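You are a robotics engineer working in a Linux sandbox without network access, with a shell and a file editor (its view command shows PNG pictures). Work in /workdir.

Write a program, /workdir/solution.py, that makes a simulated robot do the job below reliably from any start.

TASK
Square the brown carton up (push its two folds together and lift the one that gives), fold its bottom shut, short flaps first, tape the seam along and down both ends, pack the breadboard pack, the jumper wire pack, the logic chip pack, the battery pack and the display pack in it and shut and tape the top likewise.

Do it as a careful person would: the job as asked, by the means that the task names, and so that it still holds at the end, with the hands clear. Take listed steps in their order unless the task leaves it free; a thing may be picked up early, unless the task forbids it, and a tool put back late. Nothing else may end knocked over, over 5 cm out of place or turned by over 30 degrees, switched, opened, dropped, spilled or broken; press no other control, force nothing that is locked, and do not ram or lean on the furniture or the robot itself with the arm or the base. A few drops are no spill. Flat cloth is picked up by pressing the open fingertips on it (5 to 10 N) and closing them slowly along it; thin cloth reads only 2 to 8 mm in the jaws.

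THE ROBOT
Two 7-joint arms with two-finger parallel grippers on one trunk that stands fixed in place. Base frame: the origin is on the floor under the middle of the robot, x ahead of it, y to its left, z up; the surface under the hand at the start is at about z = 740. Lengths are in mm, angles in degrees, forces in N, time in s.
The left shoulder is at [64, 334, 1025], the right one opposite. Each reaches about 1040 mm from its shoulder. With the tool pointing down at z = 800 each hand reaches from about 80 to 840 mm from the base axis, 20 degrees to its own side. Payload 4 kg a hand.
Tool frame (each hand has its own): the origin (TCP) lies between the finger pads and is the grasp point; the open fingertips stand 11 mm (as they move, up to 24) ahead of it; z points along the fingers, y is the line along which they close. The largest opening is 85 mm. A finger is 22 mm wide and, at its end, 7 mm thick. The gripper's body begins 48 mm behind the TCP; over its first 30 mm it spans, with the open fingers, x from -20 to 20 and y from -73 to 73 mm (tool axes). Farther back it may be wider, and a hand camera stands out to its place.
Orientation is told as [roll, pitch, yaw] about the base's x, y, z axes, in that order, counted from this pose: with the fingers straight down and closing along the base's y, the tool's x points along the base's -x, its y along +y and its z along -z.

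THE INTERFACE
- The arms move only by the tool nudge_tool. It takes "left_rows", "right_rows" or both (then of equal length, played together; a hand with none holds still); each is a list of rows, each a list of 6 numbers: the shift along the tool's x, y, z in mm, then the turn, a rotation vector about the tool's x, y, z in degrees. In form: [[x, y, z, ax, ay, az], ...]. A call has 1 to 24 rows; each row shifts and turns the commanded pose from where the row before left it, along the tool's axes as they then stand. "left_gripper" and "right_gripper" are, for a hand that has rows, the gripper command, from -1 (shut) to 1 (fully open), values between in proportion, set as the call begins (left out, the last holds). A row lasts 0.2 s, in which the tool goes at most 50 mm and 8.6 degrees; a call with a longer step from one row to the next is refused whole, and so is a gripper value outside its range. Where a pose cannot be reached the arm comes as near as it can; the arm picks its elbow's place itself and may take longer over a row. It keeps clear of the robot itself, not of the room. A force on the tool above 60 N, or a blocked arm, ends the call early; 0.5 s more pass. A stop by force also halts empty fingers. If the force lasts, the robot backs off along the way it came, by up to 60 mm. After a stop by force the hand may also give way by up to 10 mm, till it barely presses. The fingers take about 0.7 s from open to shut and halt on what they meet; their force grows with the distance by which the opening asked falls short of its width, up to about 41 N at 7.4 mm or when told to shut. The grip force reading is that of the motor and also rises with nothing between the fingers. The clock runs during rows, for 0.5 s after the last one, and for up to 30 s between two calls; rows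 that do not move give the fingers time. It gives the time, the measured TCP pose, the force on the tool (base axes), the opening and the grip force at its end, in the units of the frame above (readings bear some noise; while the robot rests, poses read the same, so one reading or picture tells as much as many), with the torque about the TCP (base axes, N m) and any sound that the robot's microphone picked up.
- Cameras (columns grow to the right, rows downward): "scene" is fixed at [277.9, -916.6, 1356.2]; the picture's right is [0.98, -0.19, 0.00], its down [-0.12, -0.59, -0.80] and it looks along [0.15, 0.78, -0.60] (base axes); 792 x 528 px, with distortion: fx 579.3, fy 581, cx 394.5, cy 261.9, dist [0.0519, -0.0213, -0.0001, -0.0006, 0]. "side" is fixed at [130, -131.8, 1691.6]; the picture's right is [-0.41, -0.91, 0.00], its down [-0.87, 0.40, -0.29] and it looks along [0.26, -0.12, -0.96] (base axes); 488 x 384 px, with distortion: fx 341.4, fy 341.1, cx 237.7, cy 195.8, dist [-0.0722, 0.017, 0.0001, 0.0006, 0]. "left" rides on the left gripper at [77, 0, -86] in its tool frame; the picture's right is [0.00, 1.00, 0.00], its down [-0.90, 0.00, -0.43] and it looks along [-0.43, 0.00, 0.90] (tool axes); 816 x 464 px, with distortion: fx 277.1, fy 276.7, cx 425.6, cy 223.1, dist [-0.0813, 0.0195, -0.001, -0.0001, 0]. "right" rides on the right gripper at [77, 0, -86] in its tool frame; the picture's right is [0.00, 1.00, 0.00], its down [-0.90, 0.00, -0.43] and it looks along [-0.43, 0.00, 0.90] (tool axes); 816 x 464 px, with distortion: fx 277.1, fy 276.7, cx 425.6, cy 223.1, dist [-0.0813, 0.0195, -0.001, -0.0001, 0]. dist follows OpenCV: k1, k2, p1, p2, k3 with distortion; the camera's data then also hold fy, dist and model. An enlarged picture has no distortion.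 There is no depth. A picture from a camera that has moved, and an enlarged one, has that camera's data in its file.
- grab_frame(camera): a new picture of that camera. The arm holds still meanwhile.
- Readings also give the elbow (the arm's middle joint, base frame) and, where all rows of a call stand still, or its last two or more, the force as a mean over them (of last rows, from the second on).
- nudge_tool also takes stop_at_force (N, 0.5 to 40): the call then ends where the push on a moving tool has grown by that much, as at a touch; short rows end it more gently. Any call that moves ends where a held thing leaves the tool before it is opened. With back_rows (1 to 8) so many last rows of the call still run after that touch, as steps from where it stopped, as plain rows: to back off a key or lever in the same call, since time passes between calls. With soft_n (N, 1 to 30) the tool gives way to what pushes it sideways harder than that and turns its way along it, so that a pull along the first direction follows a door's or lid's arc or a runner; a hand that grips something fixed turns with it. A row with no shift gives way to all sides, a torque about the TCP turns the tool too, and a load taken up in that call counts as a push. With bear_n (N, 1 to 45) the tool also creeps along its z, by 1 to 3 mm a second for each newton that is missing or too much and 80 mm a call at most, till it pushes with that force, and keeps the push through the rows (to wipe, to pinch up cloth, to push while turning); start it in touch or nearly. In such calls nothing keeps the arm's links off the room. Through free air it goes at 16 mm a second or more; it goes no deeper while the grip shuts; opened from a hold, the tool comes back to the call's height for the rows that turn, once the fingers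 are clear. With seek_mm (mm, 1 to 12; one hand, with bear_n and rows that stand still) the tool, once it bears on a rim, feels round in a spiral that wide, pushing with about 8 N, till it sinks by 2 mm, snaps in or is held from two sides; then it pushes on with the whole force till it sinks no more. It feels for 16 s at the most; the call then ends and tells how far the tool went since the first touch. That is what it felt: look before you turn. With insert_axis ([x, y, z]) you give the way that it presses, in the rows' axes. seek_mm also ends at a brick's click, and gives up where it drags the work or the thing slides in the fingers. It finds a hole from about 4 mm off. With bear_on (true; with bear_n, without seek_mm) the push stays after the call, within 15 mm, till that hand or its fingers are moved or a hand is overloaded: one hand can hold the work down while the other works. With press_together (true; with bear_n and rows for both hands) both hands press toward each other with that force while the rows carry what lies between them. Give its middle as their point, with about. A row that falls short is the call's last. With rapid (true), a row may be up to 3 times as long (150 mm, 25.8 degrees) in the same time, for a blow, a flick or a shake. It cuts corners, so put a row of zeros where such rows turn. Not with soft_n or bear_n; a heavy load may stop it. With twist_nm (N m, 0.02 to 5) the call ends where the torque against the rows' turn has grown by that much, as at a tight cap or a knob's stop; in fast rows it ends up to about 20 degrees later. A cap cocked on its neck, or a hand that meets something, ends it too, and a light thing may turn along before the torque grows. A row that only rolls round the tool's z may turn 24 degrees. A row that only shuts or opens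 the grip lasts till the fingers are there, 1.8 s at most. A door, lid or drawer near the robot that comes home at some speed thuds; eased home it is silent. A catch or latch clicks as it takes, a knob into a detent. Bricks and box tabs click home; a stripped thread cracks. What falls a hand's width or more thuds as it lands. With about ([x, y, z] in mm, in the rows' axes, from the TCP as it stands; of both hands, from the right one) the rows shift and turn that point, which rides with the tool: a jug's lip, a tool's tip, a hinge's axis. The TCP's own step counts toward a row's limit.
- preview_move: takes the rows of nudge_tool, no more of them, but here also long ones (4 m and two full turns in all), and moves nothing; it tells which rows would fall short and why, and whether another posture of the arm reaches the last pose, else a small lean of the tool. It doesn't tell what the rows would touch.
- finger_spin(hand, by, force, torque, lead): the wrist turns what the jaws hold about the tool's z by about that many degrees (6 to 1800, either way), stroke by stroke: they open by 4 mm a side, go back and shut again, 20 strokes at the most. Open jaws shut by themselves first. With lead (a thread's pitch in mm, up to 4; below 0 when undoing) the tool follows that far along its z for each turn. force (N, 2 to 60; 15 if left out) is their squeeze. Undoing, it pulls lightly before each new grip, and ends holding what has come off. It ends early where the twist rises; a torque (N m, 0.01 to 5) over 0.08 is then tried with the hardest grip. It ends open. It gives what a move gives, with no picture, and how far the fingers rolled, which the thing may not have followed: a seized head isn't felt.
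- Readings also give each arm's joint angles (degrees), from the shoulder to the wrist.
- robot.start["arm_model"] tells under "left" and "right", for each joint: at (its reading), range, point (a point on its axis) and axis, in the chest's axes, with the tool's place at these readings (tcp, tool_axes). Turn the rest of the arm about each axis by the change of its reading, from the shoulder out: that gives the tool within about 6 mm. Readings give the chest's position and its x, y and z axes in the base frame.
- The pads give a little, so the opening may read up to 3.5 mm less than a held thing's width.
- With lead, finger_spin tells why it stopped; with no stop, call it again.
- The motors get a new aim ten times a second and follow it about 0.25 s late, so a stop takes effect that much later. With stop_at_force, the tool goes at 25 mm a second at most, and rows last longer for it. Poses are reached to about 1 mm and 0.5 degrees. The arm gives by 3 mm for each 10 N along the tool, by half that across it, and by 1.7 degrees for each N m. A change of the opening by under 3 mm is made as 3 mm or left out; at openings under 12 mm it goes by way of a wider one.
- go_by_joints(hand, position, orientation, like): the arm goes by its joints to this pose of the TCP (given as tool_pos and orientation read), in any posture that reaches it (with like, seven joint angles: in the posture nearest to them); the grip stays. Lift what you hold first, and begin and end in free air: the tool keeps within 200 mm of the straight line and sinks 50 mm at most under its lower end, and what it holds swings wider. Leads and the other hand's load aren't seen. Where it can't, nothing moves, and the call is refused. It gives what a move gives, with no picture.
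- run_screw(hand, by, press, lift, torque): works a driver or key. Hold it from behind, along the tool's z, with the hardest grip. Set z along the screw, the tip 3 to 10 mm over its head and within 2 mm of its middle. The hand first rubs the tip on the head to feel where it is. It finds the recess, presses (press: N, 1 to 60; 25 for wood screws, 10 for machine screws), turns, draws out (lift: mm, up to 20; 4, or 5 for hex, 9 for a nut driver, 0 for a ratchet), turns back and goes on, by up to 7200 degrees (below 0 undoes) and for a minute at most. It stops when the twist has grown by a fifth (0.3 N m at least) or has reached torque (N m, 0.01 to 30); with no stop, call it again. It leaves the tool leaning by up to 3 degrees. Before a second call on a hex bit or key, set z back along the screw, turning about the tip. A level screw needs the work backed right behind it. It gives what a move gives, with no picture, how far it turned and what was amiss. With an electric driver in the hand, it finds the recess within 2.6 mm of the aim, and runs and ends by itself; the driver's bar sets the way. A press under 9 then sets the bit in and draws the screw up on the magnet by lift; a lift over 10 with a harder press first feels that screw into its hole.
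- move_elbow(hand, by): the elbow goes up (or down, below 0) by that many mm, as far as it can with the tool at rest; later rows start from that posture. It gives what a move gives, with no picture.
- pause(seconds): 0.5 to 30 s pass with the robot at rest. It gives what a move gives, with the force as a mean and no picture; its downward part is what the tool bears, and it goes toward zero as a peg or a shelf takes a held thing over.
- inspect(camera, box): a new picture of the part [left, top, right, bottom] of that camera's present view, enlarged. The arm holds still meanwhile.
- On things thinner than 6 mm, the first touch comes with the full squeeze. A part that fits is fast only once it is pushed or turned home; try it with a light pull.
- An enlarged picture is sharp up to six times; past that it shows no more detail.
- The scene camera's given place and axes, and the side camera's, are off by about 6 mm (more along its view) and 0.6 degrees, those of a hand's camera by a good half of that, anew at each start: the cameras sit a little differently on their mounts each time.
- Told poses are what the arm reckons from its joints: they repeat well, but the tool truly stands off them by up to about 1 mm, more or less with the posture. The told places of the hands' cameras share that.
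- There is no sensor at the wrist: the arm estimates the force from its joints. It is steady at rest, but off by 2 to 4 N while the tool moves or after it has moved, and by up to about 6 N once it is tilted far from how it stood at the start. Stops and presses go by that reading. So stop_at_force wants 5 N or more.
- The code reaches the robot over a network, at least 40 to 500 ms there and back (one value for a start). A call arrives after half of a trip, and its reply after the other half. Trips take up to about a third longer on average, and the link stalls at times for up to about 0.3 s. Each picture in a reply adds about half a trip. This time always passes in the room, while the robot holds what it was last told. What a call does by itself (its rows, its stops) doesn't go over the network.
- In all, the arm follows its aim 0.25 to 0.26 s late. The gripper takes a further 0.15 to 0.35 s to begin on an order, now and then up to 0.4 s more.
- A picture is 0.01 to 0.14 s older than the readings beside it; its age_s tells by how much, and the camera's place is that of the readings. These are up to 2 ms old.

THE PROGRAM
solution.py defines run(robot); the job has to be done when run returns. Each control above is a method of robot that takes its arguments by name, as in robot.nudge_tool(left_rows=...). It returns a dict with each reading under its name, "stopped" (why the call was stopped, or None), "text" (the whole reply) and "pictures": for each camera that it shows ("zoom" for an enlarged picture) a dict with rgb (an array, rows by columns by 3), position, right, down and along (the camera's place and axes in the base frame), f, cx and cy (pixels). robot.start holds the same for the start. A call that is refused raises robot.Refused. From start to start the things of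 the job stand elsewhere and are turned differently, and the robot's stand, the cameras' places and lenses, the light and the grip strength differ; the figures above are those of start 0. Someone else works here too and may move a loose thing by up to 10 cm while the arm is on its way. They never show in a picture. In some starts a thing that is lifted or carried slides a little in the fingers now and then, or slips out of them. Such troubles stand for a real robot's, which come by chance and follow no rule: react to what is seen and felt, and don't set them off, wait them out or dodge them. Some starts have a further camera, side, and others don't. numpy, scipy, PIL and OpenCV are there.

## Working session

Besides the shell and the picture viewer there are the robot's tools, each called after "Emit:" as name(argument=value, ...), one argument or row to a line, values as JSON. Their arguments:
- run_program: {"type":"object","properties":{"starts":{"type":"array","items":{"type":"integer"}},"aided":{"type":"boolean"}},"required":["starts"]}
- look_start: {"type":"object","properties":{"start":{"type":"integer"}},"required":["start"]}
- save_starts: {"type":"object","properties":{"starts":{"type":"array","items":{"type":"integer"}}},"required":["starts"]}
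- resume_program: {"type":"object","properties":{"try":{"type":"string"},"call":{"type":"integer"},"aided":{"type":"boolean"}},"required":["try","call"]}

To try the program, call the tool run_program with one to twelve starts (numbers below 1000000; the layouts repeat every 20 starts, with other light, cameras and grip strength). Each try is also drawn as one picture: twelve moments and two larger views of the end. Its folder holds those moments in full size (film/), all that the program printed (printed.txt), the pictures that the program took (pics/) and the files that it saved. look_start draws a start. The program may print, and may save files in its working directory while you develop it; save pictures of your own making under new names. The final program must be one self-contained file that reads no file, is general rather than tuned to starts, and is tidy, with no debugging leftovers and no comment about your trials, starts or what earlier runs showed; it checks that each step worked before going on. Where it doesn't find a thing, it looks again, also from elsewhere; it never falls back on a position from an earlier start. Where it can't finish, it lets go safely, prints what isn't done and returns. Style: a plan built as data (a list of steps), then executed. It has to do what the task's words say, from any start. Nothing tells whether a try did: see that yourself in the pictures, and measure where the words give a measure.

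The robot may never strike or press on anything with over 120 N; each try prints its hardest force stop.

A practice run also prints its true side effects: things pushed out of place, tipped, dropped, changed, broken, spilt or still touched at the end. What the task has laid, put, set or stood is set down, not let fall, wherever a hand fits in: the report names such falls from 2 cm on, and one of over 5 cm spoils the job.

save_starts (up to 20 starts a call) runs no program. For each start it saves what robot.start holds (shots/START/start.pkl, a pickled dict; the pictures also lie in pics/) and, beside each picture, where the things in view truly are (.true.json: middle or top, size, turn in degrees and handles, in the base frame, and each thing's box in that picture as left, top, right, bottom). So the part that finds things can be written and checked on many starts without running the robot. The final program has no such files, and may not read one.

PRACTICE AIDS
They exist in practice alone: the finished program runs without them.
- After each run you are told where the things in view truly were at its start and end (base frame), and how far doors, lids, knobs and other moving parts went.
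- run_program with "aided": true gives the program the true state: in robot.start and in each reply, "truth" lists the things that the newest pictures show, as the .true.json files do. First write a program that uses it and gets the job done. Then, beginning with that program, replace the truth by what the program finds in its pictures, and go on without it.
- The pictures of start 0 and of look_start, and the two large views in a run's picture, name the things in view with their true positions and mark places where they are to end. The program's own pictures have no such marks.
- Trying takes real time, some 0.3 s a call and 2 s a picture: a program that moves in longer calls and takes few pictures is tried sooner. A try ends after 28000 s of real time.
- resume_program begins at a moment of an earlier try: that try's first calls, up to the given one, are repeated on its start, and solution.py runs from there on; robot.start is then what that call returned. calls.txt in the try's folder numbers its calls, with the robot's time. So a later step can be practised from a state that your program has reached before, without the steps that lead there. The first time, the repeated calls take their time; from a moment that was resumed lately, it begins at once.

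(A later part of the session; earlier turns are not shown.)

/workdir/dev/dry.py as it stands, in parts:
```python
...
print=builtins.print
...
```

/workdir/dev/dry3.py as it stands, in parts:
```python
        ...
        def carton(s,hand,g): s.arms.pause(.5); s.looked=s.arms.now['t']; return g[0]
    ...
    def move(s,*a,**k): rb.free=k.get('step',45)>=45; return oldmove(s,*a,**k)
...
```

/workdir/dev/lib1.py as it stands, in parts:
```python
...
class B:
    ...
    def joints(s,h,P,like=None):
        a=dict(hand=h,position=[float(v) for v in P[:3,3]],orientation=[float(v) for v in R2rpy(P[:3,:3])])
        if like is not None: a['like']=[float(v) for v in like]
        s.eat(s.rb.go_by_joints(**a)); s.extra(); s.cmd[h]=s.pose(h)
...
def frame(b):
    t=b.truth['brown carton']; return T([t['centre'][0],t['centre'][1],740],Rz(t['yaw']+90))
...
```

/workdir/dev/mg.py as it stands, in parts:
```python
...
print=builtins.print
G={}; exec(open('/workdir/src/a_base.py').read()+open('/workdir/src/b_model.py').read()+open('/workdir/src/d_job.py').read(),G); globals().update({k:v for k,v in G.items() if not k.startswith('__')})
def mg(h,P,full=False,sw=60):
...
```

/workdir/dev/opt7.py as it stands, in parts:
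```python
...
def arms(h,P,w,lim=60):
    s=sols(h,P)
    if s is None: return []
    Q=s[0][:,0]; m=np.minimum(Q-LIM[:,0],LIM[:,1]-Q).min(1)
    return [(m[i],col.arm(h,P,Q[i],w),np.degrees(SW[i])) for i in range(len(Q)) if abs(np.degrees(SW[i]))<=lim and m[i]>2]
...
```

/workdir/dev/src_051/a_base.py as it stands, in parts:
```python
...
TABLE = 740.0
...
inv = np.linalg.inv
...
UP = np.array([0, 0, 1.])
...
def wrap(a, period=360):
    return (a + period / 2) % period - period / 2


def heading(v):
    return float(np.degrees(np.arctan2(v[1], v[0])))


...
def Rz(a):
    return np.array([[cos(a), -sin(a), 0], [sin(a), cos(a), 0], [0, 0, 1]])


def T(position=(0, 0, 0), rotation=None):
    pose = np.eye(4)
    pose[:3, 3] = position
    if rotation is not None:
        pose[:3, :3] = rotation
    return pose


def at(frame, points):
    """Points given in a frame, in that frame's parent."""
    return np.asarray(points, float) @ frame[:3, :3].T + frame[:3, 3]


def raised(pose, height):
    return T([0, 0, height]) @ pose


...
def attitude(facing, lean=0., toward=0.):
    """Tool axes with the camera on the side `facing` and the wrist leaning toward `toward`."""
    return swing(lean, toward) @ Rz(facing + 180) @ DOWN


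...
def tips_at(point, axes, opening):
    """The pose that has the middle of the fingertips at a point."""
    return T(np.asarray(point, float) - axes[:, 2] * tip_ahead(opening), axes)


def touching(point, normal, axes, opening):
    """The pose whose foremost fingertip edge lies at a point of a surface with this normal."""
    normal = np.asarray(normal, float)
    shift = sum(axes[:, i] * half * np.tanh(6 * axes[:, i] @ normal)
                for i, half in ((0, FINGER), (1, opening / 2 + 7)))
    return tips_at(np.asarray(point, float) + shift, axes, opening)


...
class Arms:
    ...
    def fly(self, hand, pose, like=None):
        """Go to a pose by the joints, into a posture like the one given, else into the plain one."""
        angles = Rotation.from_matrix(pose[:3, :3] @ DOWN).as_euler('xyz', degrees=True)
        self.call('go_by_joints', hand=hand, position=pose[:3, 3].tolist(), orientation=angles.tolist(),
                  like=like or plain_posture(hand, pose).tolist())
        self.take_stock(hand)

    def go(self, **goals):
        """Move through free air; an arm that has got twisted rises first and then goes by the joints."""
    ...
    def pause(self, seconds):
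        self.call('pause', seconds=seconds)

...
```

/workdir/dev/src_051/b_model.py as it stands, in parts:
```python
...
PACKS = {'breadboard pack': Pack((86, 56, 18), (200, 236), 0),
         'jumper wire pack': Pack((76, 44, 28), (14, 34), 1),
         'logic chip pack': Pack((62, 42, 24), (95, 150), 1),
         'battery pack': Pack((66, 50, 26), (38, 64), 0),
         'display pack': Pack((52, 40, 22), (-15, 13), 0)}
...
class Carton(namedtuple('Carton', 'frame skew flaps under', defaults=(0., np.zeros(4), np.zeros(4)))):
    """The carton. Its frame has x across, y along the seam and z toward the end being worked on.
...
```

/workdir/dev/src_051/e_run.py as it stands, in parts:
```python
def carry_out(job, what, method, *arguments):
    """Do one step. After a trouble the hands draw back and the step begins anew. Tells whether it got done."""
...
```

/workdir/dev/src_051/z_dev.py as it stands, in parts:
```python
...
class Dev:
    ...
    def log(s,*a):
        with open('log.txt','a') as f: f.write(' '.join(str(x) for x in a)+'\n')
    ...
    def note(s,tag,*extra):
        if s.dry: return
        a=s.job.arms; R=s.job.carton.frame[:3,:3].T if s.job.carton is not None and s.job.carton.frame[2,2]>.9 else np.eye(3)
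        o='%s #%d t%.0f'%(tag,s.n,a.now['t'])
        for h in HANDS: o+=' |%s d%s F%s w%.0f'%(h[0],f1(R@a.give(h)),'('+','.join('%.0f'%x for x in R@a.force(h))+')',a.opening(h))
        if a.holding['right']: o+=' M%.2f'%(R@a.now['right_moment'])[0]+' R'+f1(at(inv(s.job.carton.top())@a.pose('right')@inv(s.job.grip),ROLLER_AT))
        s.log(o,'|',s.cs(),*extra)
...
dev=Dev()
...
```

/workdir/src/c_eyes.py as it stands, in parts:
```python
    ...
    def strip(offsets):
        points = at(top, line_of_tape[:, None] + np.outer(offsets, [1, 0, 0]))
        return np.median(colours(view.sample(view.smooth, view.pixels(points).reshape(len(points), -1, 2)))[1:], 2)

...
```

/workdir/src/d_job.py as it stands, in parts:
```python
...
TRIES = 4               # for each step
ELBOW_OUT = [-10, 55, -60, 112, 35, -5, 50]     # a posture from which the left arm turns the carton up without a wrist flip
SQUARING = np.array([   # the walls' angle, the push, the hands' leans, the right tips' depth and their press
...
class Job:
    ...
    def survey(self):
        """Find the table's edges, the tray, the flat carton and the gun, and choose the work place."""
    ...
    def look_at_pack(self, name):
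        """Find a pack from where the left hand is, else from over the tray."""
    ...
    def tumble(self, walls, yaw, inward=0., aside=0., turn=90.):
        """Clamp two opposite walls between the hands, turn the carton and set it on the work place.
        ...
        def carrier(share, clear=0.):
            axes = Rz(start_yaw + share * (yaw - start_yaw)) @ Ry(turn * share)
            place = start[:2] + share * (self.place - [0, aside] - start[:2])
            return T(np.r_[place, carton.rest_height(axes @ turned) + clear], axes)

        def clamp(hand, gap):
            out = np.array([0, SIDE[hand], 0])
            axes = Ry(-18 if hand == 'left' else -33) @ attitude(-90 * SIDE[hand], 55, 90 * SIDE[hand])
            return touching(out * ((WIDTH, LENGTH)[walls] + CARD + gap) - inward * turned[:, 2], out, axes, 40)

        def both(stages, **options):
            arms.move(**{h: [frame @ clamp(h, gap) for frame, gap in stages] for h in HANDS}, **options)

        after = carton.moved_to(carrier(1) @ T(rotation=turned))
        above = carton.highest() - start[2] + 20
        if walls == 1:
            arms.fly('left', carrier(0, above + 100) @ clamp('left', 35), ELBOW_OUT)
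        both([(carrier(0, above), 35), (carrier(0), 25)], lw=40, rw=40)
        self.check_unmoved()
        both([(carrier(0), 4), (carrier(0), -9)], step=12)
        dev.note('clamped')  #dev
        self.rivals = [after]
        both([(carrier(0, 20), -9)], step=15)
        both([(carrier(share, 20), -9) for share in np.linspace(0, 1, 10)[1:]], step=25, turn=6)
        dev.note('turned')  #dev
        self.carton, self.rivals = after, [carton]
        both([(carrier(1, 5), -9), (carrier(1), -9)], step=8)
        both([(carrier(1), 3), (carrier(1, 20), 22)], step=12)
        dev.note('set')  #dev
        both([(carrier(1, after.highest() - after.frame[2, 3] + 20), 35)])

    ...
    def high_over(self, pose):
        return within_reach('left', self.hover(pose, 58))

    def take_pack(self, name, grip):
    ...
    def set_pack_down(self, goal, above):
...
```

```bash
cd /workdir && cat > /tmp/c1.py <<'E'
dev.last=5; SLID=36
_old=Job.tape_seam
def ts(j):
    j.carton=j.carton._replace(frame=T(j.carton.frame[:3,3]+OFF,Rz(TURN)@j.carton.frame[:3,:3])); j.arms.pause(1); _old(j)
Job.tape_seam=ts
E
for c in "OFF=[-15,0,0];TURN=-6" "OFF=[50,-50,0];TURN=15"; do ./py dev/dry3.py 0,4,5,7,12,16,9,19 "$c
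$(cat /tmp/c1.py)" | grep -v "\-carton\|tape_seam\|lay_gun" | sed 's/\[\[.*//' | cut -c1-190; done
```

```text
times [331, 335, 318, 338, 320, 319, 318, 319]
look_at_carton:1042/1 r-jump | arms.go(right=camera_over(middle, 280) | n=1 7:-111 [71, 6, 94, 136, -23, 32, 40]
look_at_carton:1046/3 r-jump | arms.go(right=camera_over(middle + 300 | n=5 16:-93 19:-93 0:-91 7:-45 4:-43 [-98, 9, -99, 103, -3, 77, -100]
look_at_carton:1047/5 l-jump | arms.go(left=camera_over(middle - (160 | n=6 19:-49 16:-49 4:-47 7:-47 9:-43 [43, 15, -35, 112, 64, 31, -60]
slide_flat:1150 r-jump | arms.move(right=raised(flat @ press, 3 | n=1 7:-44 [57, 20, 77, 137, -42, 34, 53]
tumble:1269/5 l-jump | both([(carrier(0, above), 35), (carrie | n=2 4:-43 7:-40 [96, 18, 33, 117, 64, 1, -58]
tumble:1269/2 l-jump | both([(carrier(0, above), 35), (carrie | n=1 9:-55 [-4, 41, -60, 107, 80, 0, -16]
tumble:1275/2 l-jump | both([(carrier(share, 20), -9) for sha | n=2 16:-91 7:-71 [-9, 60, -63, 113, 72, 1, -13]
take_gun:1515 r-jump | arms.go(right=over_gun(self.gun), rw=5 | n=3 12:-123 0:-119 4:-107 [-95, 11, -102, 133, 22, 36, -22]
take_gun:1518 r-jump | arms.go(right=raised(self.gun @ grip,  | n=1 0:-79 [-93, 38, -47, 131, -83, -1, 137]
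take_gun:1526 r-jump | if arms.move(right=self.gun @ grip, st | n=1 16:-61 [-90, 45, -41, 127, -72, 1, 135]
times [333, 336, 320, 339, 323, 326, 320, 326]
look_at_carton:1042/1 r-jump | arms.go(right=camera_over(middle, 280) | n=1 7:-111 [71, 6, 94, 136, -23, 32, 40]
look_at_carton:1046/3 r-jump | arms.go(right=camera_over(middle + 300 | n=5 16:-93 19:-93 0:-91 7:-45 4:-43 [-98, 9, -99, 103, -3, 77, -100]
look_at_carton:1047/5 l-jump | arms.go(left=camera_over(middle - (160 | n=4 4:-47 7:-47 9:-43 0:-43 [42, 21, -29, 101, 31, 26, -28]
slide_flat:1150 r-jump | arms.move(right=raised(flat @ press, 3 | n=1 7:-44 [57, 20, 77, 137, -42, 34, 53]
tumble:1269/5 r-joint | both([(carrier(0, above), 35), (carrie | n=8 12:-6 5:-6 9:-6 16:-5 19:-5 [-34, 75, -58, 29, 1, 123, 151]
tumble:1269/5 l-jump | both([(carrier(0, above), 35), (carrie | n=3 5:-83 9:-57 0:-48 [119, 52, 63, 111, 83, 1, -119]
tumble:1269/2 l-jump | both([(carrier(0, above), 35), (carrie | n=1 9:-55 [-4, 41, -60, 107, 80, 0, -16]
tumble:1275/2 l-jump | both([(carrier(share, 20), -9) for sha | n=2 16:-91 7:-71 [-9, 60, -63, 113, 72, 1, -13]
take_gun:1515 r-jump | arms.go(right=over_gun(self.gun), rw=5 | n=3 12:-123 0:-119 4:-107 [-95, 11, -102, 133, 22, 36, -22]
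take_gun:1518 r-jump | arms.go(right=raised(self.gun @ grip,  | n=1 0:-79 [-93, 38, -47, 131, -83, -1, 137]
take_gun:1526 r-jump | if arms.move(right=self.gun @ grip, st | n=1 16:-61 [-90, 45, -41, 127, -72, 1, 135]
```

```bash
cd /workdir && cp src/d_job.py /tmp/d_job_keep.py && python3 - <<'E'
s=open('src/d_job.py').read()
s=s.replace("""        if walls == 1:
            arms.fly('left', carrier(0, above + 100) @ clamp('left', 35), ELBOW_OUT)
""","""        if walls == 1 or dev.k == 7:
            arms.fly('left', carrier(0, above + 100) @ clamp('left', 35), ELBOW_OUT if walls else LIKE)
""").replace("""        dev.note('clamped')  #dev
""","""        dev.note('clamped')  #dev
        if dev.k==7: __import__('sys').stdout.write(str(np.round(arms.now['left_joint angles']).astype(int)))
""").replace("""        dev.note('turned')  #dev
""","""        dev.note('turned')  #dev
        if dev.k==7: __import__('sys').stdout.write(str(np.round(arms.now['left_joint angles']).astype(int))+'\\n'); __import__('sys').stdout.flush()
""")
open('src/d_job.py','w').write(s)
E
for c in "LIKE=ELBOW_OUT" "LIKE=[20,45,-25,115,80,45,-60]"; do ./py dev/dry3.py 5,12,16,7,9,4 "dev.last=7; $c" | grep  "/7\|^\[" | sed 's/\[\[.*//' | cut -c1-190; done; cp /tmp/d_job_keep.py src/d_job.py; grep -E "^1(6[5-9]|7[0-3]) l" runs/051_start5/joints.txt; python3 - <<'E'
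import re
for r in (16,24):
    L=open('/workdir/runs/051_start%d/log.txt'%r).read(); c=int(re.findall(r'^clamped #(\d+)',L,re.M)[1])
    print([l.strip() for l in open('/workdir/runs/051_start%d/joints.txt'%r) if l.split()[1]=='l' and c-3<=int(l.split()[0])<=c+5])
E
```

```text
[ 46  46 -34 129 -41 -62  51][  0  87 -61  63 -14  70  36]
[ 47  46 -34 129 -42 -62  51][ -1  86 -61  64 -15  70  37]
[ 48  49 -39 124 -45 -63  57][  4  85 -60  66 -18  64  38]
[ 51  49 -41 127 -54 -72  53][ -6  97 -82  72  11  63  20]
[ 46  46 -34 128 -41 -62  51][ -1  87 -63  63 -13  69  36]
[ 48  49 -39 124 -45 -63  57][  4  85 -60  66 -18  64  38]
tumble:1276/7 l-jump | both([(carrier(share, 20), -9) for sha | n=1 16:-57 [-11, 62, -70, 117, 24, 0, 10]
[  49   45  -30  129  139   60 -132][   4   80  -46   64  149  -73 -134]
[  48   45  -30  129  140   60 -132][   0   87  -61   63  166  -70 -144]
[  60   45  -28  127  127   63 -134][   7   75  -36   72  138  -72 -125]
[  52   47  -33  124  136   60 -126][   4   85  -60   66  162  -64 -142]
[  49   45  -30  128  139   60 -131][   2   83  -52   63  155  -72 -137]
[  52   47  -33  124  136   60 -126][   4   85  -60   66  162  -64 -142]
tumble:1276/7 l-joint | both([(carrier(share, 20), -9) for sha | n=1 12:2 [-10, 59, -68, 113, 173, -3, -137]
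tumble:1276/7 l-jump | both([(carrier(share, 20), -9) for sha | n=1 16:-86 [-10, 61, -69, 117, 104, -1, -71]
165 l 115 34 64 131 28 -21 -37
166 l 95 43 30 136 -18 -44 1
168 l 93 44 30 131 -17 -40 2
169 l 94 40 32 130 -17 -36 4
170 l 19 73 -8 63 116 -91 -118
171 l 19 75 -7 62 116 -91 -117
172 l 17 72 -7 66 117 -92 -116
173 l 15 61 -8 69 117 -96 -124
['167 l 90 22 14 127 111 26 -122', '168 l 90 40 8 132 130 48 -155', '170 l 88 41 9 128 131 44 -152', '171 l 88 38 9 128 128 42 -148', '172 l 1 81 -49 71 151 -68 -132', '173 l 1 83 -49 70 153 -68 -132', '174 l -1 80 -48 73 152 -69 -131', '175 l -4 69 -52 76 149 -72 -139']
['180 l 118 35 60 126 25 -17 -37', '181 l 96 43 25 131 -24 -41 8', '183 l 94 43 26 126 -24 -37 9', '184 l 95 40 27 126 -24 -33 11', '185 l 1 107 -100 65 32 67 8', '186 l 1 108 -101 64 33 68 9', '187 l -2 107 -100 68 32 68 8', '188 l -3 98 -105 71 29 68 -2']
```

```bash
cd /workdir && python3 - <<'E'
s=open('src/d_job.py').read()
s=s.replace("""        if walls == 1:
            arms.fly('left', carrier(0, above + 100) @ clamp('left', 35), ELBOW_OUT)
""","""        arms.fly('left', carrier(0, above + 100) @ clamp('left', 35), ELBOW_OUT)
""").replace("# a posture from which the left arm turns the carton up without a wrist flip","# a posture from which the left arm can turn the carton over")
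open('src/d_job.py','w').write(s)
E
./py dev/dry3.py all "dev.last=9" | grep  "tumble\|TROUB\|/[2789] " | sed 's/\[\[.*//' | cut -c1-190
```

```text
tumble:1268/8 r-jump | both([(carrier(0, above), 35), (carrie | n=19 1:-45 5:-45 14:-43 8:-43 18:-43 [-92, 35, -50, 124, -39, 58, 172]
tumble:1268/8 r-joint | both([(carrier(0, above), 35), (carrie | n=15 5:-0 1:-0 9:-0 12:0 13:0 [-68, 25, -18, 123, -48, 71, 175]
tumble:1268/2 l-jump | both([(carrier(0, above), 35), (carrie | n=2 9:-55 11:-50 [-4, 41, -60, 107, 80, 0, -16]
tumble:1274/2 l-jump | both([(carrier(share, 20), -9) for sha | n=3 16:-91 7:-71 2:-47 [-9, 60, -63, 113, 72, 1, -13]
tumble:1274/7 l-jump | both([(carrier(share, 20), -9) for sha | n=8 3:-57 8:-57 10:-57 14:-57 16:-57 [-11, 62, -70, 117, 24, 0, 10]
tumble:1278/8 l-tray | both([(carrier(1), 3), (carrier(1, 20) | n=2 4:1 7:2 
tumble:1278/8 l-pack | both([(carrier(1), 3), (carrier(1, 20) | n=1 4:3 26
```

```bash
cd /workdir
./res 051_start16 9 10
```

```text
051_start16 call 195
```

Emit:
resume_program(
  try="051_start16",
  call=195,
  aided=true,
)

```text
start 16: the program ran to its end; ended at 462 s after 77 calls; force stops 1, the hardest at 63 N; side effects: none; picture: runs/052_start16/film.png
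truly, at the start (base frame, mm): brown carton middle [435.0, -184.0, 742.0], turned -79.0 degrees; breadboard pack middle [441.0, 38.0, 753.0], turned -1.0 degrees; brown carton inside top [397.0, -192.0, 818.0], turned -79.0 degrees; jumper wire pack middle [526.0, 26.0, 758.0], turned -1.0 degrees; logic chip pack middle [442.0, 153.0, 756.0], turned -1.0 degrees; battery pack middle [525.0, 129.0, 757.0], turned -1.0 degrees; display pack middle [528.0, 220.0, 755.0], turned -1.0 degrees; brown carton back top flap middle [546.0, -316.0, 751.0], turned to 0.0 degrees (shut 90.0, open 0.0); brown carton back wall middle [464.0, -332.0, 751.0], turned to 178.0 degrees (shut 90.0, open 0.0); brown carton back bottom flap middle [381.0, -347.0, 751.0], turned to 0.0 degrees (shut 90.0, open 0.0); red tape gun middle [433.0, -526.0, 769.0], turned -18.0 degrees; brown carton front top flap middle [518.0, -169.0, 742.0], turned to 0.0 degrees (shut 90.0, open 0.0); brown carton left top flap middle [508.0, -140.0, 748.0], turned to 0.0 degrees (shut 90.0, open 0.0); brown carton left wall middle [430.0, -155.0, 748.0], turned to 2.0 degrees (shut 90.0, open 0.0); black goods tray middle [483.0, 117.0, 746.0], turned -1.0 degrees; brown carton front bottom flap middle [353.0, -200.0, 742.0], turned to 0.0 degrees (shut 90.0, open 0.0)
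truly, at the end (base frame, mm): brown carton middle [155.0, -257.0, 855.0], turned -90.0 degrees; breadboard pack middle [441.0, 38.0, 753.0], turned -1.0 degrees; brown carton inside top [230.0, -257.0, 898.0], turned -90.0 degrees; jumper wire pack middle [526.0, 26.0, 758.0], turned -1.0 degrees; logic chip pack middle [442.0, 153.0, 756.0], turned -1.0 degrees; battery pack middle [525.0, 129.0, 757.0], turned -1.0 degrees; display pack middle [528.0, 220.0, 755.0], turned -1.0 degrees; brown carton back bottom flap middle [276.0, -257.0, 930.0], turned to 50.7 degrees (shut 90.0, open 0.0); brown carton back wall middle [309.0, -257.0, 861.0], turned to 90.0 degrees (shut 90.0, open 0.0); brown carton right bottom flap middle [230.0, -326.0, 902.0], turned to 87.0 degrees (shut 90.0, open 0.0); red tape gun middle [433.0, -526.0, 769.0], turned -18.0 degrees; brown carton left bottom flap middle [230.0, -188.0, 902.0], turned to 87.0 degrees (shut 90.0, open 0.0); brown carton right wall middle [232.0, -364.0, 858.0], turned to 90.0 degrees (shut 90.0, open 0.0); brown carton front bottom flap middle [181.0, -257.0, 926.0], turned to 49.6 degrees (shut 90.0, open 0.0); brown carton left wall middle [232.0, -150.0, 858.0], turned to 90.0 degrees (shut 90.0, open 0.0); brown carton back top flap middle [312.0, -257.0, 778.0], turned to 0.0 degrees (shut 90.0, open 0.0)
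truly, parts that move: brown carton back top flap turns from 90 (shut) to 0 (open) degrees: 0 at the start, -1.6 to 2.7 on the way, 0 at the end; brown carton back wall turns from 90 (shut) to 0 (open) degrees: 178 at the start, 45 to 178 on the way, 90 at the end; brown carton back bottom flap turns from 90 (shut) to 0 (open) degrees: 0 at the start, -0.3 to 90.3 on the way, 50.7 at the end; brown carton front top flap turns from 90 (shut) to 0 (open) degrees: 0 at the start, -1.4 to 5.5 on the way, 1.5 at the end; brown carton left top flap turns from 90 (shut) to 0 (open) degrees: 0 at the start, -2.2 to 1.1 on the way, 1.1 at the end; brown carton left wall turns from 90 (shut) to 0 (open) degrees: 2 at the start, 2 to 135 on the way, 90 at the end; brown carton front bottom flap turns from 90 (shut) to 0 (open) degrees: 0 at the start, 0 to 90.3 on the way, 49.6 at the end; brown carton left bottom flap turns from 90 (shut) to 0 (open) degrees: 0 at the start, 0 to 123.2 on the way, 87 at the end
Could not pack the breadboard pack: the carton was not found.
Could not pack the breadboard pack: the carton was not found.
Could not pack the breadboard pack: the carton was not found.
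Could not pack the breadboard pack: the carton was not found.
Not done: pack the breadboard pack; pack the jumper wire pack; pack the logic chip pack; pack the battery pack; pack the display pack; fold the short top flaps; fold the long top flaps; tape the top; put the tape gun down.
```

```bash
cd /workdir && head -3 runs/052_start16/calls.txt; wc -l runs/052_start16/calls.txt; grep -v hardest runs/052_start16/log.txt | head -8 | cut -c1-200; echo; grep -v "hardest\|heard" runs/051_start16/log.txt | grep -E "^==|gun|TROUB" | head -40 | cut -c1-150; cat res
```

```text
1 6.8 s go_by_joints
2 17.8 s go_by_joints
3 17.9 s grab_frame
272 runs/052_start16/calls.txt
== 9 pack the breadboard pack (after call 196, t381)
  carton #199 0 of 0.10/0.69 at (256.1,-295.2) yaw -74.7 moved (-129.7,-25.5) skew 0.5 flaps [0. 1. 0. 0.] err (24.1,-38.2,-70.2)
  carton #202 0 of 0.13/0.69 at (258.6,-292.9) yaw -74.6 moved (-127.2,-23.3) skew -2.8 flaps [0. 1. 0. 0.] err (26.6,-35.9,-70.2)
  carton #205 0 of 0.10/0.35 at (381.3,-275.2) yaw -86.2 moved (-4.5,-5.5) skew 0.7 flaps [0. 1. 0. 0.] err (149.3,-18.2,-70.2)
  carton #208 0 of 0.22/0.74 at (259.7,-289.1) yaw -83.3 moved (-126.2,-19.5) skew 0.6 flaps [0. 1. 0. 0.] err (27.7,-32.1,-70.2)
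TROUBLE the carton was not found ['pack:1402', 'turn_carton:1285', 'look_at_carton:1054']
trouble #208 t392 |l d(-0.0,0.2,1.2) F(0,-1,-1) w85 |r d(-0.7,-0.7,-0.4) F(1,0,1) w37 | C(155,-257,855)y-90 t88 bbf=51 fbf=50 lbf=87 rbf=87 [54.3, 37.0, -4.6, 58.9, -2.8, 59.7, 13.6] [-23.1, 29.5, 7.4
  carton #213 0 of 0.11/0.70 at (257.6,-293.4) yaw -74.6 moved (-128.2,-23.8) skew -2.3 flaps [0. 1. 0. 0.] err (25.6,-36.4,-70.2)

== 0 find the things (after call 0, t0)
== 1 square the carton up (after call 4, t18)
  gun #10 (435.2,-523.9) -18 err (2.2,2.1) 0.4
  gun #12 (434.8,-524.8) -17 err (1.8,1.2) 0.5
gun #17 t35 |l d(-0.1,-0.5,-0.8) F(0,-0,-0) w85 |r d(-0.1,0.5,-0.2) F(0,-0,-4) w22 M0.09 R(61.2,-375.2,-77.6) | lw=2
  gun #25 (432.9,-609.7) 0 err (0.9,2.3) 0.1
== 2 stand it bottom up (after call 45, t91)
== 3 fold the short bottom flaps (after call 61, t125)
== 4 fold the long bottom flaps (after call 74, t162)
== 5 tape the bottom (after call 105, t219)
  gun #107 (433.2,-609.1) 0 err (1.2,2.9) 0.2
  gun #109 (432.9,-610.5) 0 err (0.9,1.5) 0.3
gun #114 t234 |l d(-0.3,0.3,0.6) F(1,0,-3) w85 |r d(-0.4,-1.2,0.6) F(-1,0,-4) w22 M-0.33 R(450.6,-134.2,61.1) | C(334,-173,861)y-140 t90 bbf=52 fbf=51
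== 6 put the tape gun down (after call 154, t298)
  gun #162 (433.7,-612.2) 0 err (0.7,1.8) 0.4
== 7 turn the carton on its end (after call 162, t308)
== 8 turn the carton on its bottom (after call 181, t348)
== 9 pack the breadboard pack (after call 195, t375)
TROUBLE the fingers did not get down beside the breadboard pack ['pack:1378', 'take_pack:1430']
TROUBLE the fingers did not get down beside the breadboard pack ['pack:1378', 'take_pack:1430']
TROUBLE the fingers did not get down beside the breadboard pack ['pack:1378', 'take_pack:1430']
TROUBLE the fingers did not get down beside the breadboard pack ['pack:1378', 'take_pack:1430']
  gun #263 None
  gun #265 (433.9,-611.7) 1 err (0.9,2.3) 0.7
  gun #267 (434.4,-612.2) 0 err (1.4,1.8) 0.5
  gun #269 (434.4,-613.0) 1 err (1.4,1.0) 0.6
gun #274 t472 |l d(0.7,0.1,-0.9) F(1,-1,-0) w78 |r d(-0.3,0.2,-0.1) F(-1,-0,-4) w22 M0.06 R(274.5,-380.3,-27.0) | C(308,-220,787)y78 t90
  gun #282 (435.7,-524.0) -17 err (1.7,2.0) -0.3
#!/usr/bin/env python3
"""res try k [last]: build a solution that resumes at step k of that try"""
import sys,glob,pickle,base64,zlib,os
d=sorted(glob.glob('/workdir/runs/%s'%sys.argv[1]))[0]; k=int(sys.argv[2]); raw=open('%s/state_%d.pkl'%(d,k),'rb').read()
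last=sys.argv[3] if len(sys.argv)>3 else '99'
open('/workdir/dev/m_res.py','w').write("def setup(job):\n    dev.load(%r); dev.last=%s\n"%(base64.b64encode(zlib.compress(raw)).decode(),last))
os.system('/workdir/build dev/m_res.py')
print(os.path.basename(d),'call',pickle.loads(raw)['n'])
```

View /workdir/runs/052_start16/film.png

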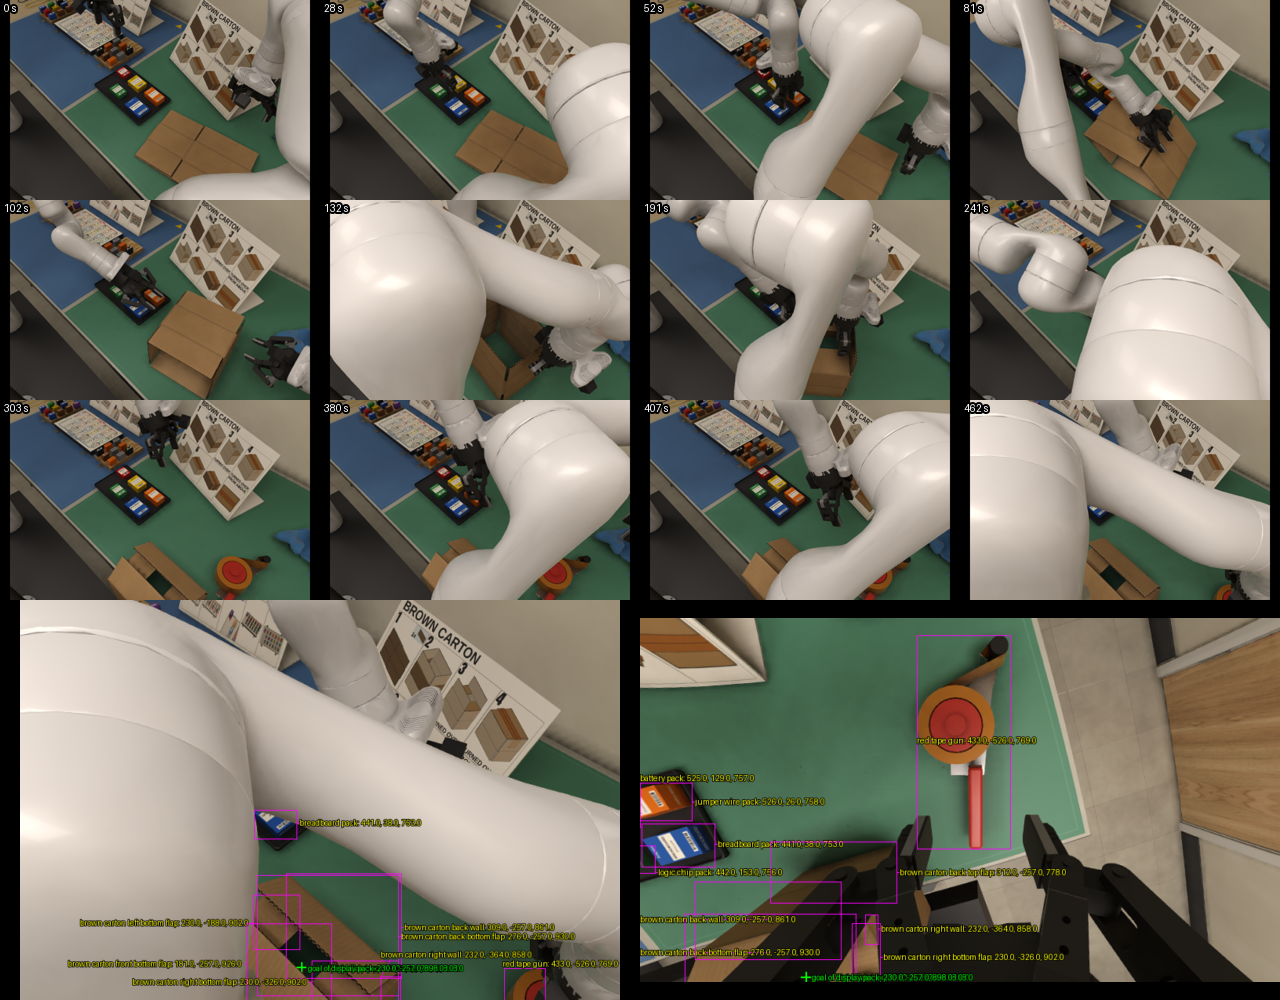

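```bash
cd /workdir && cat > dev/m_drag.py <<'E'
def setup(job):
    dev.last=-1
    job.survey(); job.carton=Carton(T(np.r_[job.place,TABLE+48],Rz(-12)))
    def take(j,name):
        lean=(0,15)[PACKS[name].stack]; w,h=PACKS[name].size[1:]
        j.take_pack(name,tips_at([0,0,7-h/2],attitude(0,lean,0),w)); j.set_pack_down(j.taken_from,j.high_over(j.taken_from))
    def crowd(j,name,other):
        lean=(0,15)[PACKS[name].stack]; w,h=PACKS[name].size[1:]
        j.packs.clear(); j.look_at_pack(other); j.take_pack(name,tips_at([0,0,7-h/2],attitude(0,lean,0),w))
        o,p=j.packs[other],j.packs[name]; d=at(inv(o),p[:3,3]); want=at(o,[10,np.sign(d[1])*((w+PACKS[other].size[1])/2+14),0]); want[2]=p[2,3]
        g=T(want-p[:3,3])@j.taken_from; j.set_pack_down(g,j.high_over(g)); j.packs.clear()
    dev.log(carry_out(job,'a',take,'breadboard pack'))
    job.packs.clear()
    for n in PACKS: job.look_at_pack(n)
    name='logic chip pack'; p=job.packs[name]
    other=min((n for n in PACKS if n!=name),key=lambda n:abs(at(inv(p),job.packs[n][:3,3])[0])+.3*abs(at(inv(p),job.packs[n][:3,3])[1]))
    dev.log('other',other)
    o=job.packs[other]; d=at(inv(o),p[:3,3]); want=at(o,[d[0]*.3,np.sign(d[1])*((42+PACKS[other].size[1])/2+3),0]); shift=(want-p[:3,3])*[1,1,0]
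    press=min((p@T(rotation=Rz(t))@touching([0,0,12-4],UP,attitude(0,15,0),24) for t in(0,180)),key=lambda q:abs(wrap(heading(q[:3,0]))))
    a=job.arms; a.go(left=job.high_over(press),lw=24); a.move(left=raised(press,25)); a.move(left=press,step=6); dev.note('press',shift); a.move(left=T(shift)@press,step=4); dev.note('dragged'); a.move(left=raised(a.aimed['left'],60))
    job.packs.clear()
    dev.log(carry_out(job,'b',take,name))
E
./build dev/m_drag.py
```

```text
(no output)
```

Emit:
run_program(
  starts=[16,30],
  aided=true,
)

```text
start 16: the program ran to its end; ended at 116 s after 75 calls; force stops 0; side effects: none; picture: runs/053_start16/film.png
truly, at the start (base frame, mm): brown carton middle [435.0, -184.0, 742.0], turned -79.0 degrees; breadboard pack middle [441.0, 38.0, 753.0], turned -1.0 degrees; brown carton inside top [397.0, -192.0, 818.0], turned -79.0 degrees; jumper wire pack middle [526.0, 26.0, 758.0], turned -1.0 degrees; logic chip pack middle [442.0, 153.0, 756.0], turned -1.0 degrees; battery pack middle [525.0, 129.0, 757.0], turned -1.0 degrees; display pack middle [528.0, 220.0, 755.0], turned -1.0 degrees; brown carton back top flap middle [546.0, -316.0, 751.0], turned to 0.0 degrees (shut 90.0, open 0.0); brown carton back wall middle [464.0, -332.0, 751.0], turned to 178.0 degrees (shut 90.0, open 0.0); brown carton back bottom flap middle [381.0, -347.0, 751.0], turned to 0.0 degrees (shut 90.0, open 0.0); red tape gun middle [433.0, -526.0, 769.0], turned -18.0 degrees; brown carton front top flap middle [518.0, -169.0, 742.0], turned to 0.0 degrees (shut 90.0, open 0.0); brown carton left top flap middle [508.0, -140.0, 748.0], turned to 0.0 degrees (shut 90.0, open 0.0); brown carton left wall middle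 [430.0, -155.0, 748.0], turned to 2.0 degrees (shut 90.0, open 0.0); black goods tray middle [483.0, 117.0, 746.0], turned -1.0 degrees; brown carton front bottom flap middle [353.0, -200.0, 742.0], turned to 0.0 degrees (shut 90.0, open 0.0)
truly, at the end (base frame, mm): breadboard pack middle [441.0, 38.0, 753.0], turned -1.0 degrees; brown carton inside top [397.0, -192.0, 818.0], turned -79.0 degrees; jumper wire pack middle [526.0, 26.0, 758.0], turned -1.0 degrees; logic chip pack middle [458.0, 137.0, 756.0], turned -2.0 degrees; battery pack middle [526.0, 129.0, 757.0], turned -1.0 degrees; display pack middle [528.0, 220.0, 755.0], turned -1.0 degrees; black goods tray middle [483.0, 117.0, 746.0], turned -1.0 degrees; orange resistor module middle [528.0, 298.0, 767.0], turned -90.0 degrees; link module middle [579.0, 298.0, 767.0], turned -90.0 degrees; red tape gun middle [433.0, -526.0, 769.0], turned -18.0 degrees; brown resistor module middle [528.0, 343.0, 767.0], turned -90.0 degrees; transistor module middle [630.0, 298.0, 767.0], turned -90.0 degrees; transistor module middle [528.0, 388.0, 767.0], turned -90.0 degrees; orange resistor module middle [630.0, 343.0, 767.0], turned -90.0 degrees; brown carton left top flap middle [508.0, -140.0, 748.0], turned to 0.0 degrees (shut 90.0, open 0.0); brown carton left wall middle [430.0, -155.0, 748.0], turned to 2.0 degrees (shut 90.0, open 0.0)
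truly, parts that move: brown carton back top flap turns from 90 (shut) to 0 (open) degrees: 0 at the start, 0 to 0 on the way, 0 at the end; brown carton back wall turns from 90 (shut) to 0 (open) degrees: 178 at the start, 178 to 178 on the way, 178 at the end; brown carton back bottom flap turns from 90 (shut) to 0 (open) degrees: 0 at the start, 0 to 0 on the way, 0 at the end; brown carton front top flap turns from 90 (shut) to 0 (open) degrees: 0 at the start, 0 to 0 on the way, 0 at the end; brown carton left top flap turns from 90 (shut) to 0 (open) degrees: 0 at the start, 0 to 0 on the way, 0 at the end; brown carton left wall turns from 90 (shut) to 0 (open) degrees: 2 at the start, 2 to 2 on the way, 2 at the end; brown carton front bottom flap turns from 90 (shut) to 0 (open) degrees: 0 at the start, 0 to 0 on the way, 0 at the end; brown carton left bottom flap turns from 90 (shut) to 0 (open) degrees: 0 at the start, 0 to 0 on the way, 0 at the end
Could not b: the fingers did not get down beside the logic chip pack.
The carton is packed, and taped at the bottom and at the top.

start 30: the program ran to its end; ended at 127 s after 75 calls; force stops 0; side effects: none; picture: runs/053_start30/film.png
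truly, at the start (base frame, mm): brown carton middle [382.0, -174.0, 742.0], turned -80.0 degrees; breadboard pack middle [386.0, 39.0, 753.0], turned -9.0 degrees; brown carton inside top [343.0, -181.0, 818.0], turned -80.0 degrees; jumper wire pack middle [468.0, 16.0, 758.0], turned -9.0 degrees; logic chip pack middle [402.0, 153.0, 756.0], turned -9.0 degrees; battery pack middle [482.0, 118.0, 757.0], turned -9.0 degrees; display pack middle [496.0, 208.0, 755.0], turned -9.0 degrees; brown carton back top flap middle [491.0, -308.0, 751.0], turned to 0.0 degrees (shut 90.0, open 0.0); black goods tray middle [438.0, 112.0, 746.0], turned -9.0 degrees; carton leaflet middle [683.0, -153.0, 873.0], turned -85.0 degrees; brown carton back wall middle [408.0, -322.0, 751.0], turned to 178.0 degrees (shut 90.0, open 0.0); orange resistor module middle [528.0, 298.0, 767.0], turned -90.0 degrees; link module middle [579.0, 298.0, 767.0], turned -90.0 degrees; transistor module middle [630.0, 298.0, 767.0], turned -90.0 degrees; red tape gun middle [414.0, -550.0, 769.0], turned -21.0 degrees; brown carton front top flap middle [465.0, -160.0, 742.0], turned to 0.0 degrees (shut 90.0, open 0.0)
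truly, at the end (base frame, mm): brown carton middle [382.0, -174.0, 742.0], turned -80.0 degrees; breadboard pack middle [387.0, 39.0, 753.0], turned -9.0 degrees; brown carton inside top [343.0, -181.0, 818.0], turned -80.0 degrees; jumper wire pack middle [468.0, 16.0, 758.0], turned -9.0 degrees; logic chip pack middle [415.0, 133.0, 756.0], turned -10.0 degrees; battery pack middle [482.0, 118.0, 757.0], turned -9.0 degrees; display pack middle [496.0, 208.0, 755.0], turned -9.0 degrees; black goods tray middle [438.0, 112.0, 746.0], turned -9.0 degrees; orange resistor module middle [528.0, 298.0, 767.0], turned -90.0 degrees; red tape gun middle [414.0, -550.0, 769.0], turned -21.0 degrees; link module middle [579.0, 298.0, 767.0], turned -90.0 degrees; brown resistor module middle [528.0, 343.0, 767.0], turned -90.0 degrees; link module middle [579.0, 343.0, 767.0], turned -90.0 degrees; transistor module middle [630.0, 298.0, 767.0], turned -90.0 degrees; brown carton left top flap middle [456.0, -131.0, 748.0], turned to 0.0 degrees (shut 90.0, open 0.0); transistor module middle [528.0, 388.0, 767.0], turned -90.0 degrees
truly, parts that move: brown carton back top flap turns from 90 (shut) to 0 (open) degrees: 0 at the start, 0 to 0 on the way, 0 at the end; brown carton back wall turns from 90 (shut) to 0 (open) degrees: 178 at the start, 178 to 178 on the way, 178 at the end; brown carton front top flap turns from 90 (shut) to 0 (open) degrees: 0 at the start, 0 to 0 on the way, 0 at the end; brown carton left top flap turns from 90 (shut) to 0 (open) degrees: 0 at the start, 0 to 0 on the way, 0 at the end; brown carton left wall turns from 90 (shut) to 0 (open) degrees: 2 at the start, 2 to 2 on the way, 2 at the end; brown carton left bottom flap turns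 from 90 (shut) to 0 (open) degrees: 0 at the start, 0 to 0 on the way, 0 at the end; brown carton front bottom flap turns from 90 (shut) to 0 (open) degrees: 0 at the start, 0 to 0 on the way, 0 at the end; brown carton right wall turns from 90 (shut) to 0 (open) degrees: 2 at the start, 2 to 2 on the way, 2 at the end
Could not b: the fingers did not get down beside the logic chip pack.
The carton is packed, and taped at the bottom and at the top.
```

```bash
cd /workdir && for s in 16 30; do grep -v hardest runs/053_start$s/log.txt | awk '/^other/,0' | grep -v "^  pack.*\(bread\|jump\|displ\)" | sed 's/|r .*w85 |//' | cut -c1-150; done; grep -h -A8 "== 9" runs/051_start16/log.txt | grep pack | cut -c1-120
```

```text
other battery pack
press #32 t58 |l d(-0.5,0.1,3.4) F(-0,0,6) w24  C(435,-184,742)y-79 t0 [ 34. -16.   0.]
dragged #33 t60 |l d(-0.9,0.2,3.3) F(-4,2,6) w24  C(435,-184,742)y-79 t0
  pack #36 logic (476.2,138.6,756.0) off (-10.3,17.1,10.0) err (1.2,1.6,0.0) 0.6 [0.79, 1.0]
  pack #38 logic (475.4,137.5,756.0) off (-0.8,-1.2,0.0) err (0.4,0.5,0.0) 0.4 [0.81, 1.0]
  pack #40 logic (475.3,138.7,756.0) off (-0.1,1.2,0.0) err (0.3,1.7,0.0) 0.4 [0.86, 0.75]
  TXT#42 stopped in row 4 (left hand): touch
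  pack #49 logic (475.7,138.1,756.0) off (-10.8,16.6,10.0) err (0.7,1.1,0.0) 0.5 [0.81, 0.99]
  pack #51 batte (527.3,130.0,757.0) off (40.7,8.5,11.0) err (0.3,1.0,0.0) -0.4 [0.96, 0.96]
drag #53 t82 |l d(0.1,-0.4,-0.7) F(1,-0,-2) w85  C(435,-184,742)y-79 t0 [-16   0   0] 2.7199999999999998 -10.312901778997173
press #56 t89 |l d(-0.7,-0.3,3.4) F(-0,-1,6) w24  C(435,-184,742)y-79 t0
dragged #57 t90 |l d(1.7,-0.3,3.4) F(3,2,5) w24  C(435,-184,742)y-79 t0
TROUBLE the fingers did not get down beside the logic chip pack ['take:1834', 'take_pack:1456']
trouble #58 t92 |l d(-1.1,-0.3,0.1) F(2,-2,-2) w24  C(435,-184,742)y-79 t0 [30.1, 36.6, -6.2, 96.6, 19.2, 57.4, 44.1] [-35.7, 13.3, -0.8, 91.0, -9.1, 
  pack #64 logic (458.2,137.0,756.0) off (-1.6,-1.0,0.0) err (1.2,0.0,0.0) 0.4 [0.78, 1.0]
  pack #66 logic (457.5,138.0,756.0) off (-0.7,0.9,0.0) err (0.5,1.0,0.0) 0.4 [0.83, 0.75]
grip logic chip pack #69 t104 |l d(-0.0,0.0,-0.3) F(2,0,1) w41  lw=2
  TXT#73 stopped in row 7 (left hand): touch
set #73 t112 |l d(0.0,0.0,0.0) F(0,-1,-1) w41  lw=2 (0.4,0.2,-0.5)
True
DONE t116 calls 75 pics 21
other battery pack
press #32 t65 |l d(0.3,0.2,3.0) F(1,-1,11) w24  C(382,-174,742)y-80 t0 [ 32.2 -20.7   0. ]
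dragged #33 t68 |l d(0.1,0.9,2.9) F(-1,3,8) w24  C(382,-174,742)y-80 t0 lw=2
  pack #36 logic (433.1,132.6,756.0) off (-7.8,19.5,10.0) err (0.1,-1.4,0.0) -0.7 [0.8, 1.0]
  pack #38 logic (431.3,133.1,756.0) off (-1.8,0.5,0.0) err (-1.7,-0.9,0.0) -0.3 [0.86, 1.0]
  pack #40 logic (432.3,132.6,756.0) off (1.0,-0.5,0.0) err (-0.7,-1.4,0.0) -0.9 [0.88, 0.75]
  TXT#42 stopped in row 4 (left hand): touch
  pack #49 logic (432.9,132.5,756.0) off (-8.0,19.4,10.0) err (-0.1,-1.5,0.0) -0.3 [0.79, 1.0]
  pack #51 batte (481.8,116.6,757.0) off (40.9,3.5,11.0) err (-0.2,-1.4,0.0) -0.3 [0.98, 1.0]
drag #53 t91 |l d(1.2,-0.8,-0.3) F(0,0,-2) w85  C(382,-174,742)y-80 t0 lw=2 [-16   0   0] 2.7199999999999998 -11.189227561558539
press #56 t99 |l d(0.0,-0.4,3.0) F(0,1,7) w24  C(382,-174,742)y-80 t0
dragged #57 t100 |l d(2.5,-0.5,2.8) F(5,2,4) w24  C(382,-174,742)y-80 t0 lw=2
TROUBLE the fingers did not get down beside the logic chip pack ['take:1834', 'take_pack:1456']
trouble #58 t102 |l d(0.6,-0.5,0.5) F(1,0,-2) w24  C(382,-174,742)y-80 t0 [37.8, 32.5, -0.9, 104.6, 17.1, 52.1, 49.0] [-34.8, 13.3, 0.9, 91.2, -10.2, 
  pack #64 logic (414.9,132.4,756.0) off (-2.0,-0.1,0.0) err (-1.1,-0.6,0.0) 0.4 [0.83, 0.98]
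  pack #66 logic (415.4,132.8,756.0) off (0.4,0.4,0.0) err (-0.6,-0.2,0.0) 0.2 [0.89, 0.75]
grip logic chip pack #69 t115 |l d(-0.7,0.6,0.0) F(1,-0,-0) w41  C(382,-174,742)y-80 t0 lw=2
  TXT#73 stopped in row 7 (left hand): touch
set #73 t123 |l d(0.0,0.0,0.0) F(2,0,0) w41  C(382,-174,742)y-80 t0 lw=2 (-0.4,0.6,0.2)
True
DONE t127 calls 75 pics 21
== 9 pack the breadboard pack (after call 195, t375)
  pack #208 bread (442.7,39.2,753.0) off (-44.9,-82.6,7.0) err (1.7,1.2,0.0) -0.1 [0.95, 0.92]
  pack #210 bread (442.5,37.4,753.0) off (-0.2,-1.8,0.0) err (1.5,-0.6,0.0) -0.1 [0.96, 0.94]
  pack #212 bread (466.4,22.8,753.0) off (23.9,-14.6,0.0) err (-0.6,0.8,0.0) 0.6 [0.96, 0.74]
  pack #214 bread (467.2,22.3,753.0) off (0.8,-0.5,0.0) err (0.2,0.3,0.0) 0.6 [0.96, 0.75]
TROUBLE the fingers did not get down beside the breadboard pack ['pack:1378', 'take_pack:1430']
```

```bash
cd /workdir && grep -H "TROUBLE" runs/047_*/log.txt runs/049_*/log.txt runs/051_*/log.txt | grep -v "tape is missing\|gun was not found\|start16" | sed 's/runs.//; s/.log.txt:TROUBLE//' | cut -c1-150 | uniq | head -40; grep -h "^over #.*(" runs/051_*/log.txt runs/049_*/log.txt runs/047_*/log.txt | grep -v " M" | sed 's/.* (/(/' | python3 -c "
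import sys
v=[eval(l) for l in sys.stdin if l.startswith('(')]; print(len(v),[x for x in v if max(map(abs,x))>3.5])"; grep -l "not seen to lie" runs/0*/printed.txt
```

```text
047_start10 the jumper wire pack was not found at rest ['pack:1341', 'take_pack:1385']
047_start11 the carton has been moved ['pack:1346', 'check_unmoved:1024']
047_start14 the flat carton did not slide clear of the tray ['square_carton:1114', 'make_room:1096']
047_start14 the carton has not stayed square ['square_carton:1166']
047_start4 the long flaps have not stayed in ['fold_long_flaps:1330']
047_start5 the flat carton did not slide clear of the tray ['square_carton:1114', 'make_room:1096']
047_start8 a pose was out of reach ['pack:1345', 'move:259']
049_start1 the tape does not hold the flaps shut ['tape_seam:1563']
049_start1 the right hand lost what it held ['tape_seam:1526', 'move:263', 'check_holds:284']
049_start5 go_by_joints was refused: it found no way there; nothing moved ['stand_bottom_up:1243', 'check_turned:1239', 'expect:1041', 'look_at_carton
049_start5 a pose was out of reach ['fold_short_flaps:1286', 'turn_carton:1262', 'move:265']
049_start7 the right hand lost what it held ['put_gun_down:1489', 'lay_gun:1468', 'move:263', 'check_holds:284']
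051_start13 the arm was stopped: stopped in row 10 (left hand): the force on the tool passed its limit at 65 N (the readings are from after the stop);
051_start13 the carton was not found ['square_carton:1147', 'make_room:1116', 'look_at_carton:1044']
051_start18 the right hand lost what it held ['tape_seam:1574', 'roll:1537', 'move:263', 'check_holds:284']
051_start23 the tape does not hold the flaps shut ['tape_seam:1593']
051_start27 the tape does not hold the flaps shut ['tape_seam:1593']
051_start30 the right hand lost what it held ['tape_seam:1553', 'move:263', 'check_holds:284']
051_start30 the fingers did not get down beside the breadboard pack ['pack:1378', 'take_pack:1430']
051_start30 the right hand lost what it held ['tape_seam:1553', 'move:263', 'check_holds:284']
051_start5 the tape does not hold the flaps shut ['tape_seam:1593']
121 [(0.5, -4.9, -4.3), (-1.7, -14.1, -8.1), (3.5, 4.6, -5.2), (1.7, 9.5, -12.3), (0.6, 3.8, 2.1), (2.0, -4.5, 1.1), (-2.0, -9.1, -2.9), (-2.1, -11.1, -5.6), (2.8, 4.0, -4.5), (3.9, 7.9, -2.3), (-0.6, 3.2, -4.0), (-1.6, -11.0, -5.5), (-2.3, -8.4, -4.7), (-0.8, 6.7, -6.1), (0.1, 0.1, 5.0), (3.3, 6.0, -5.0), (-1.7, -8.1, -5.6), (-0.9, -4.1, -1.8), (-2.6, -10.7, -6.2), (1.1, 5.4, 4.7), (-1.3, -5.9, -3.5), (-0.4, 7.4, -4.0), (-0.5, 10.1, -11.9), (1.9, -8.6, -4.1), (-1.0, -9.9, -4.8), (-1.0, -10.2, -5.2), (-1.0, 8.8, -7.4), (2.5, 13.0, -14.1), (-0.6, 3.0, -3.8), (-2.5, -11.8, -6.9), (-0.6, 6.8, -5.6), (4.0, 11.9, -14.4), (-2.1, -6.7, -3.7), (-4.8, -15.1, -10.5), (1.9, 6.1, -5.7), (-2.2, -9.6, -6.2), (-0.1, -3.8, -0.7), (2.8, 1.6, -3.9), (-2.1, -9.2, -5.7), (-0.7, 5.3, -4.5), (3.1, 11.3, -12.3), (-0.8, 4.1, -1.8), (0.6, -7.8, -4.8), (1.8, 5.2, -4.4), (-3.0, -14.6, -7.9), (-1.5, 5.8, -5.1), (1.6, 9.8, -11.3), (-0.8, 3.5, -3.8), (-1.7, -7.3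, -3.4), (-0.9, 6.0, -3.3), (-1.1, 4.5, -4.4), (-1.5, -6.1, -2.8), (1.4, 6.2, -7.4), (-2.3, -15.9, -8.9), (-1.7, 6.0, -5.6), (1.5, 7.6, -9.8), (-1.0, -6.9, -4.8), (-0.1, -1.8, 5.7)]
```

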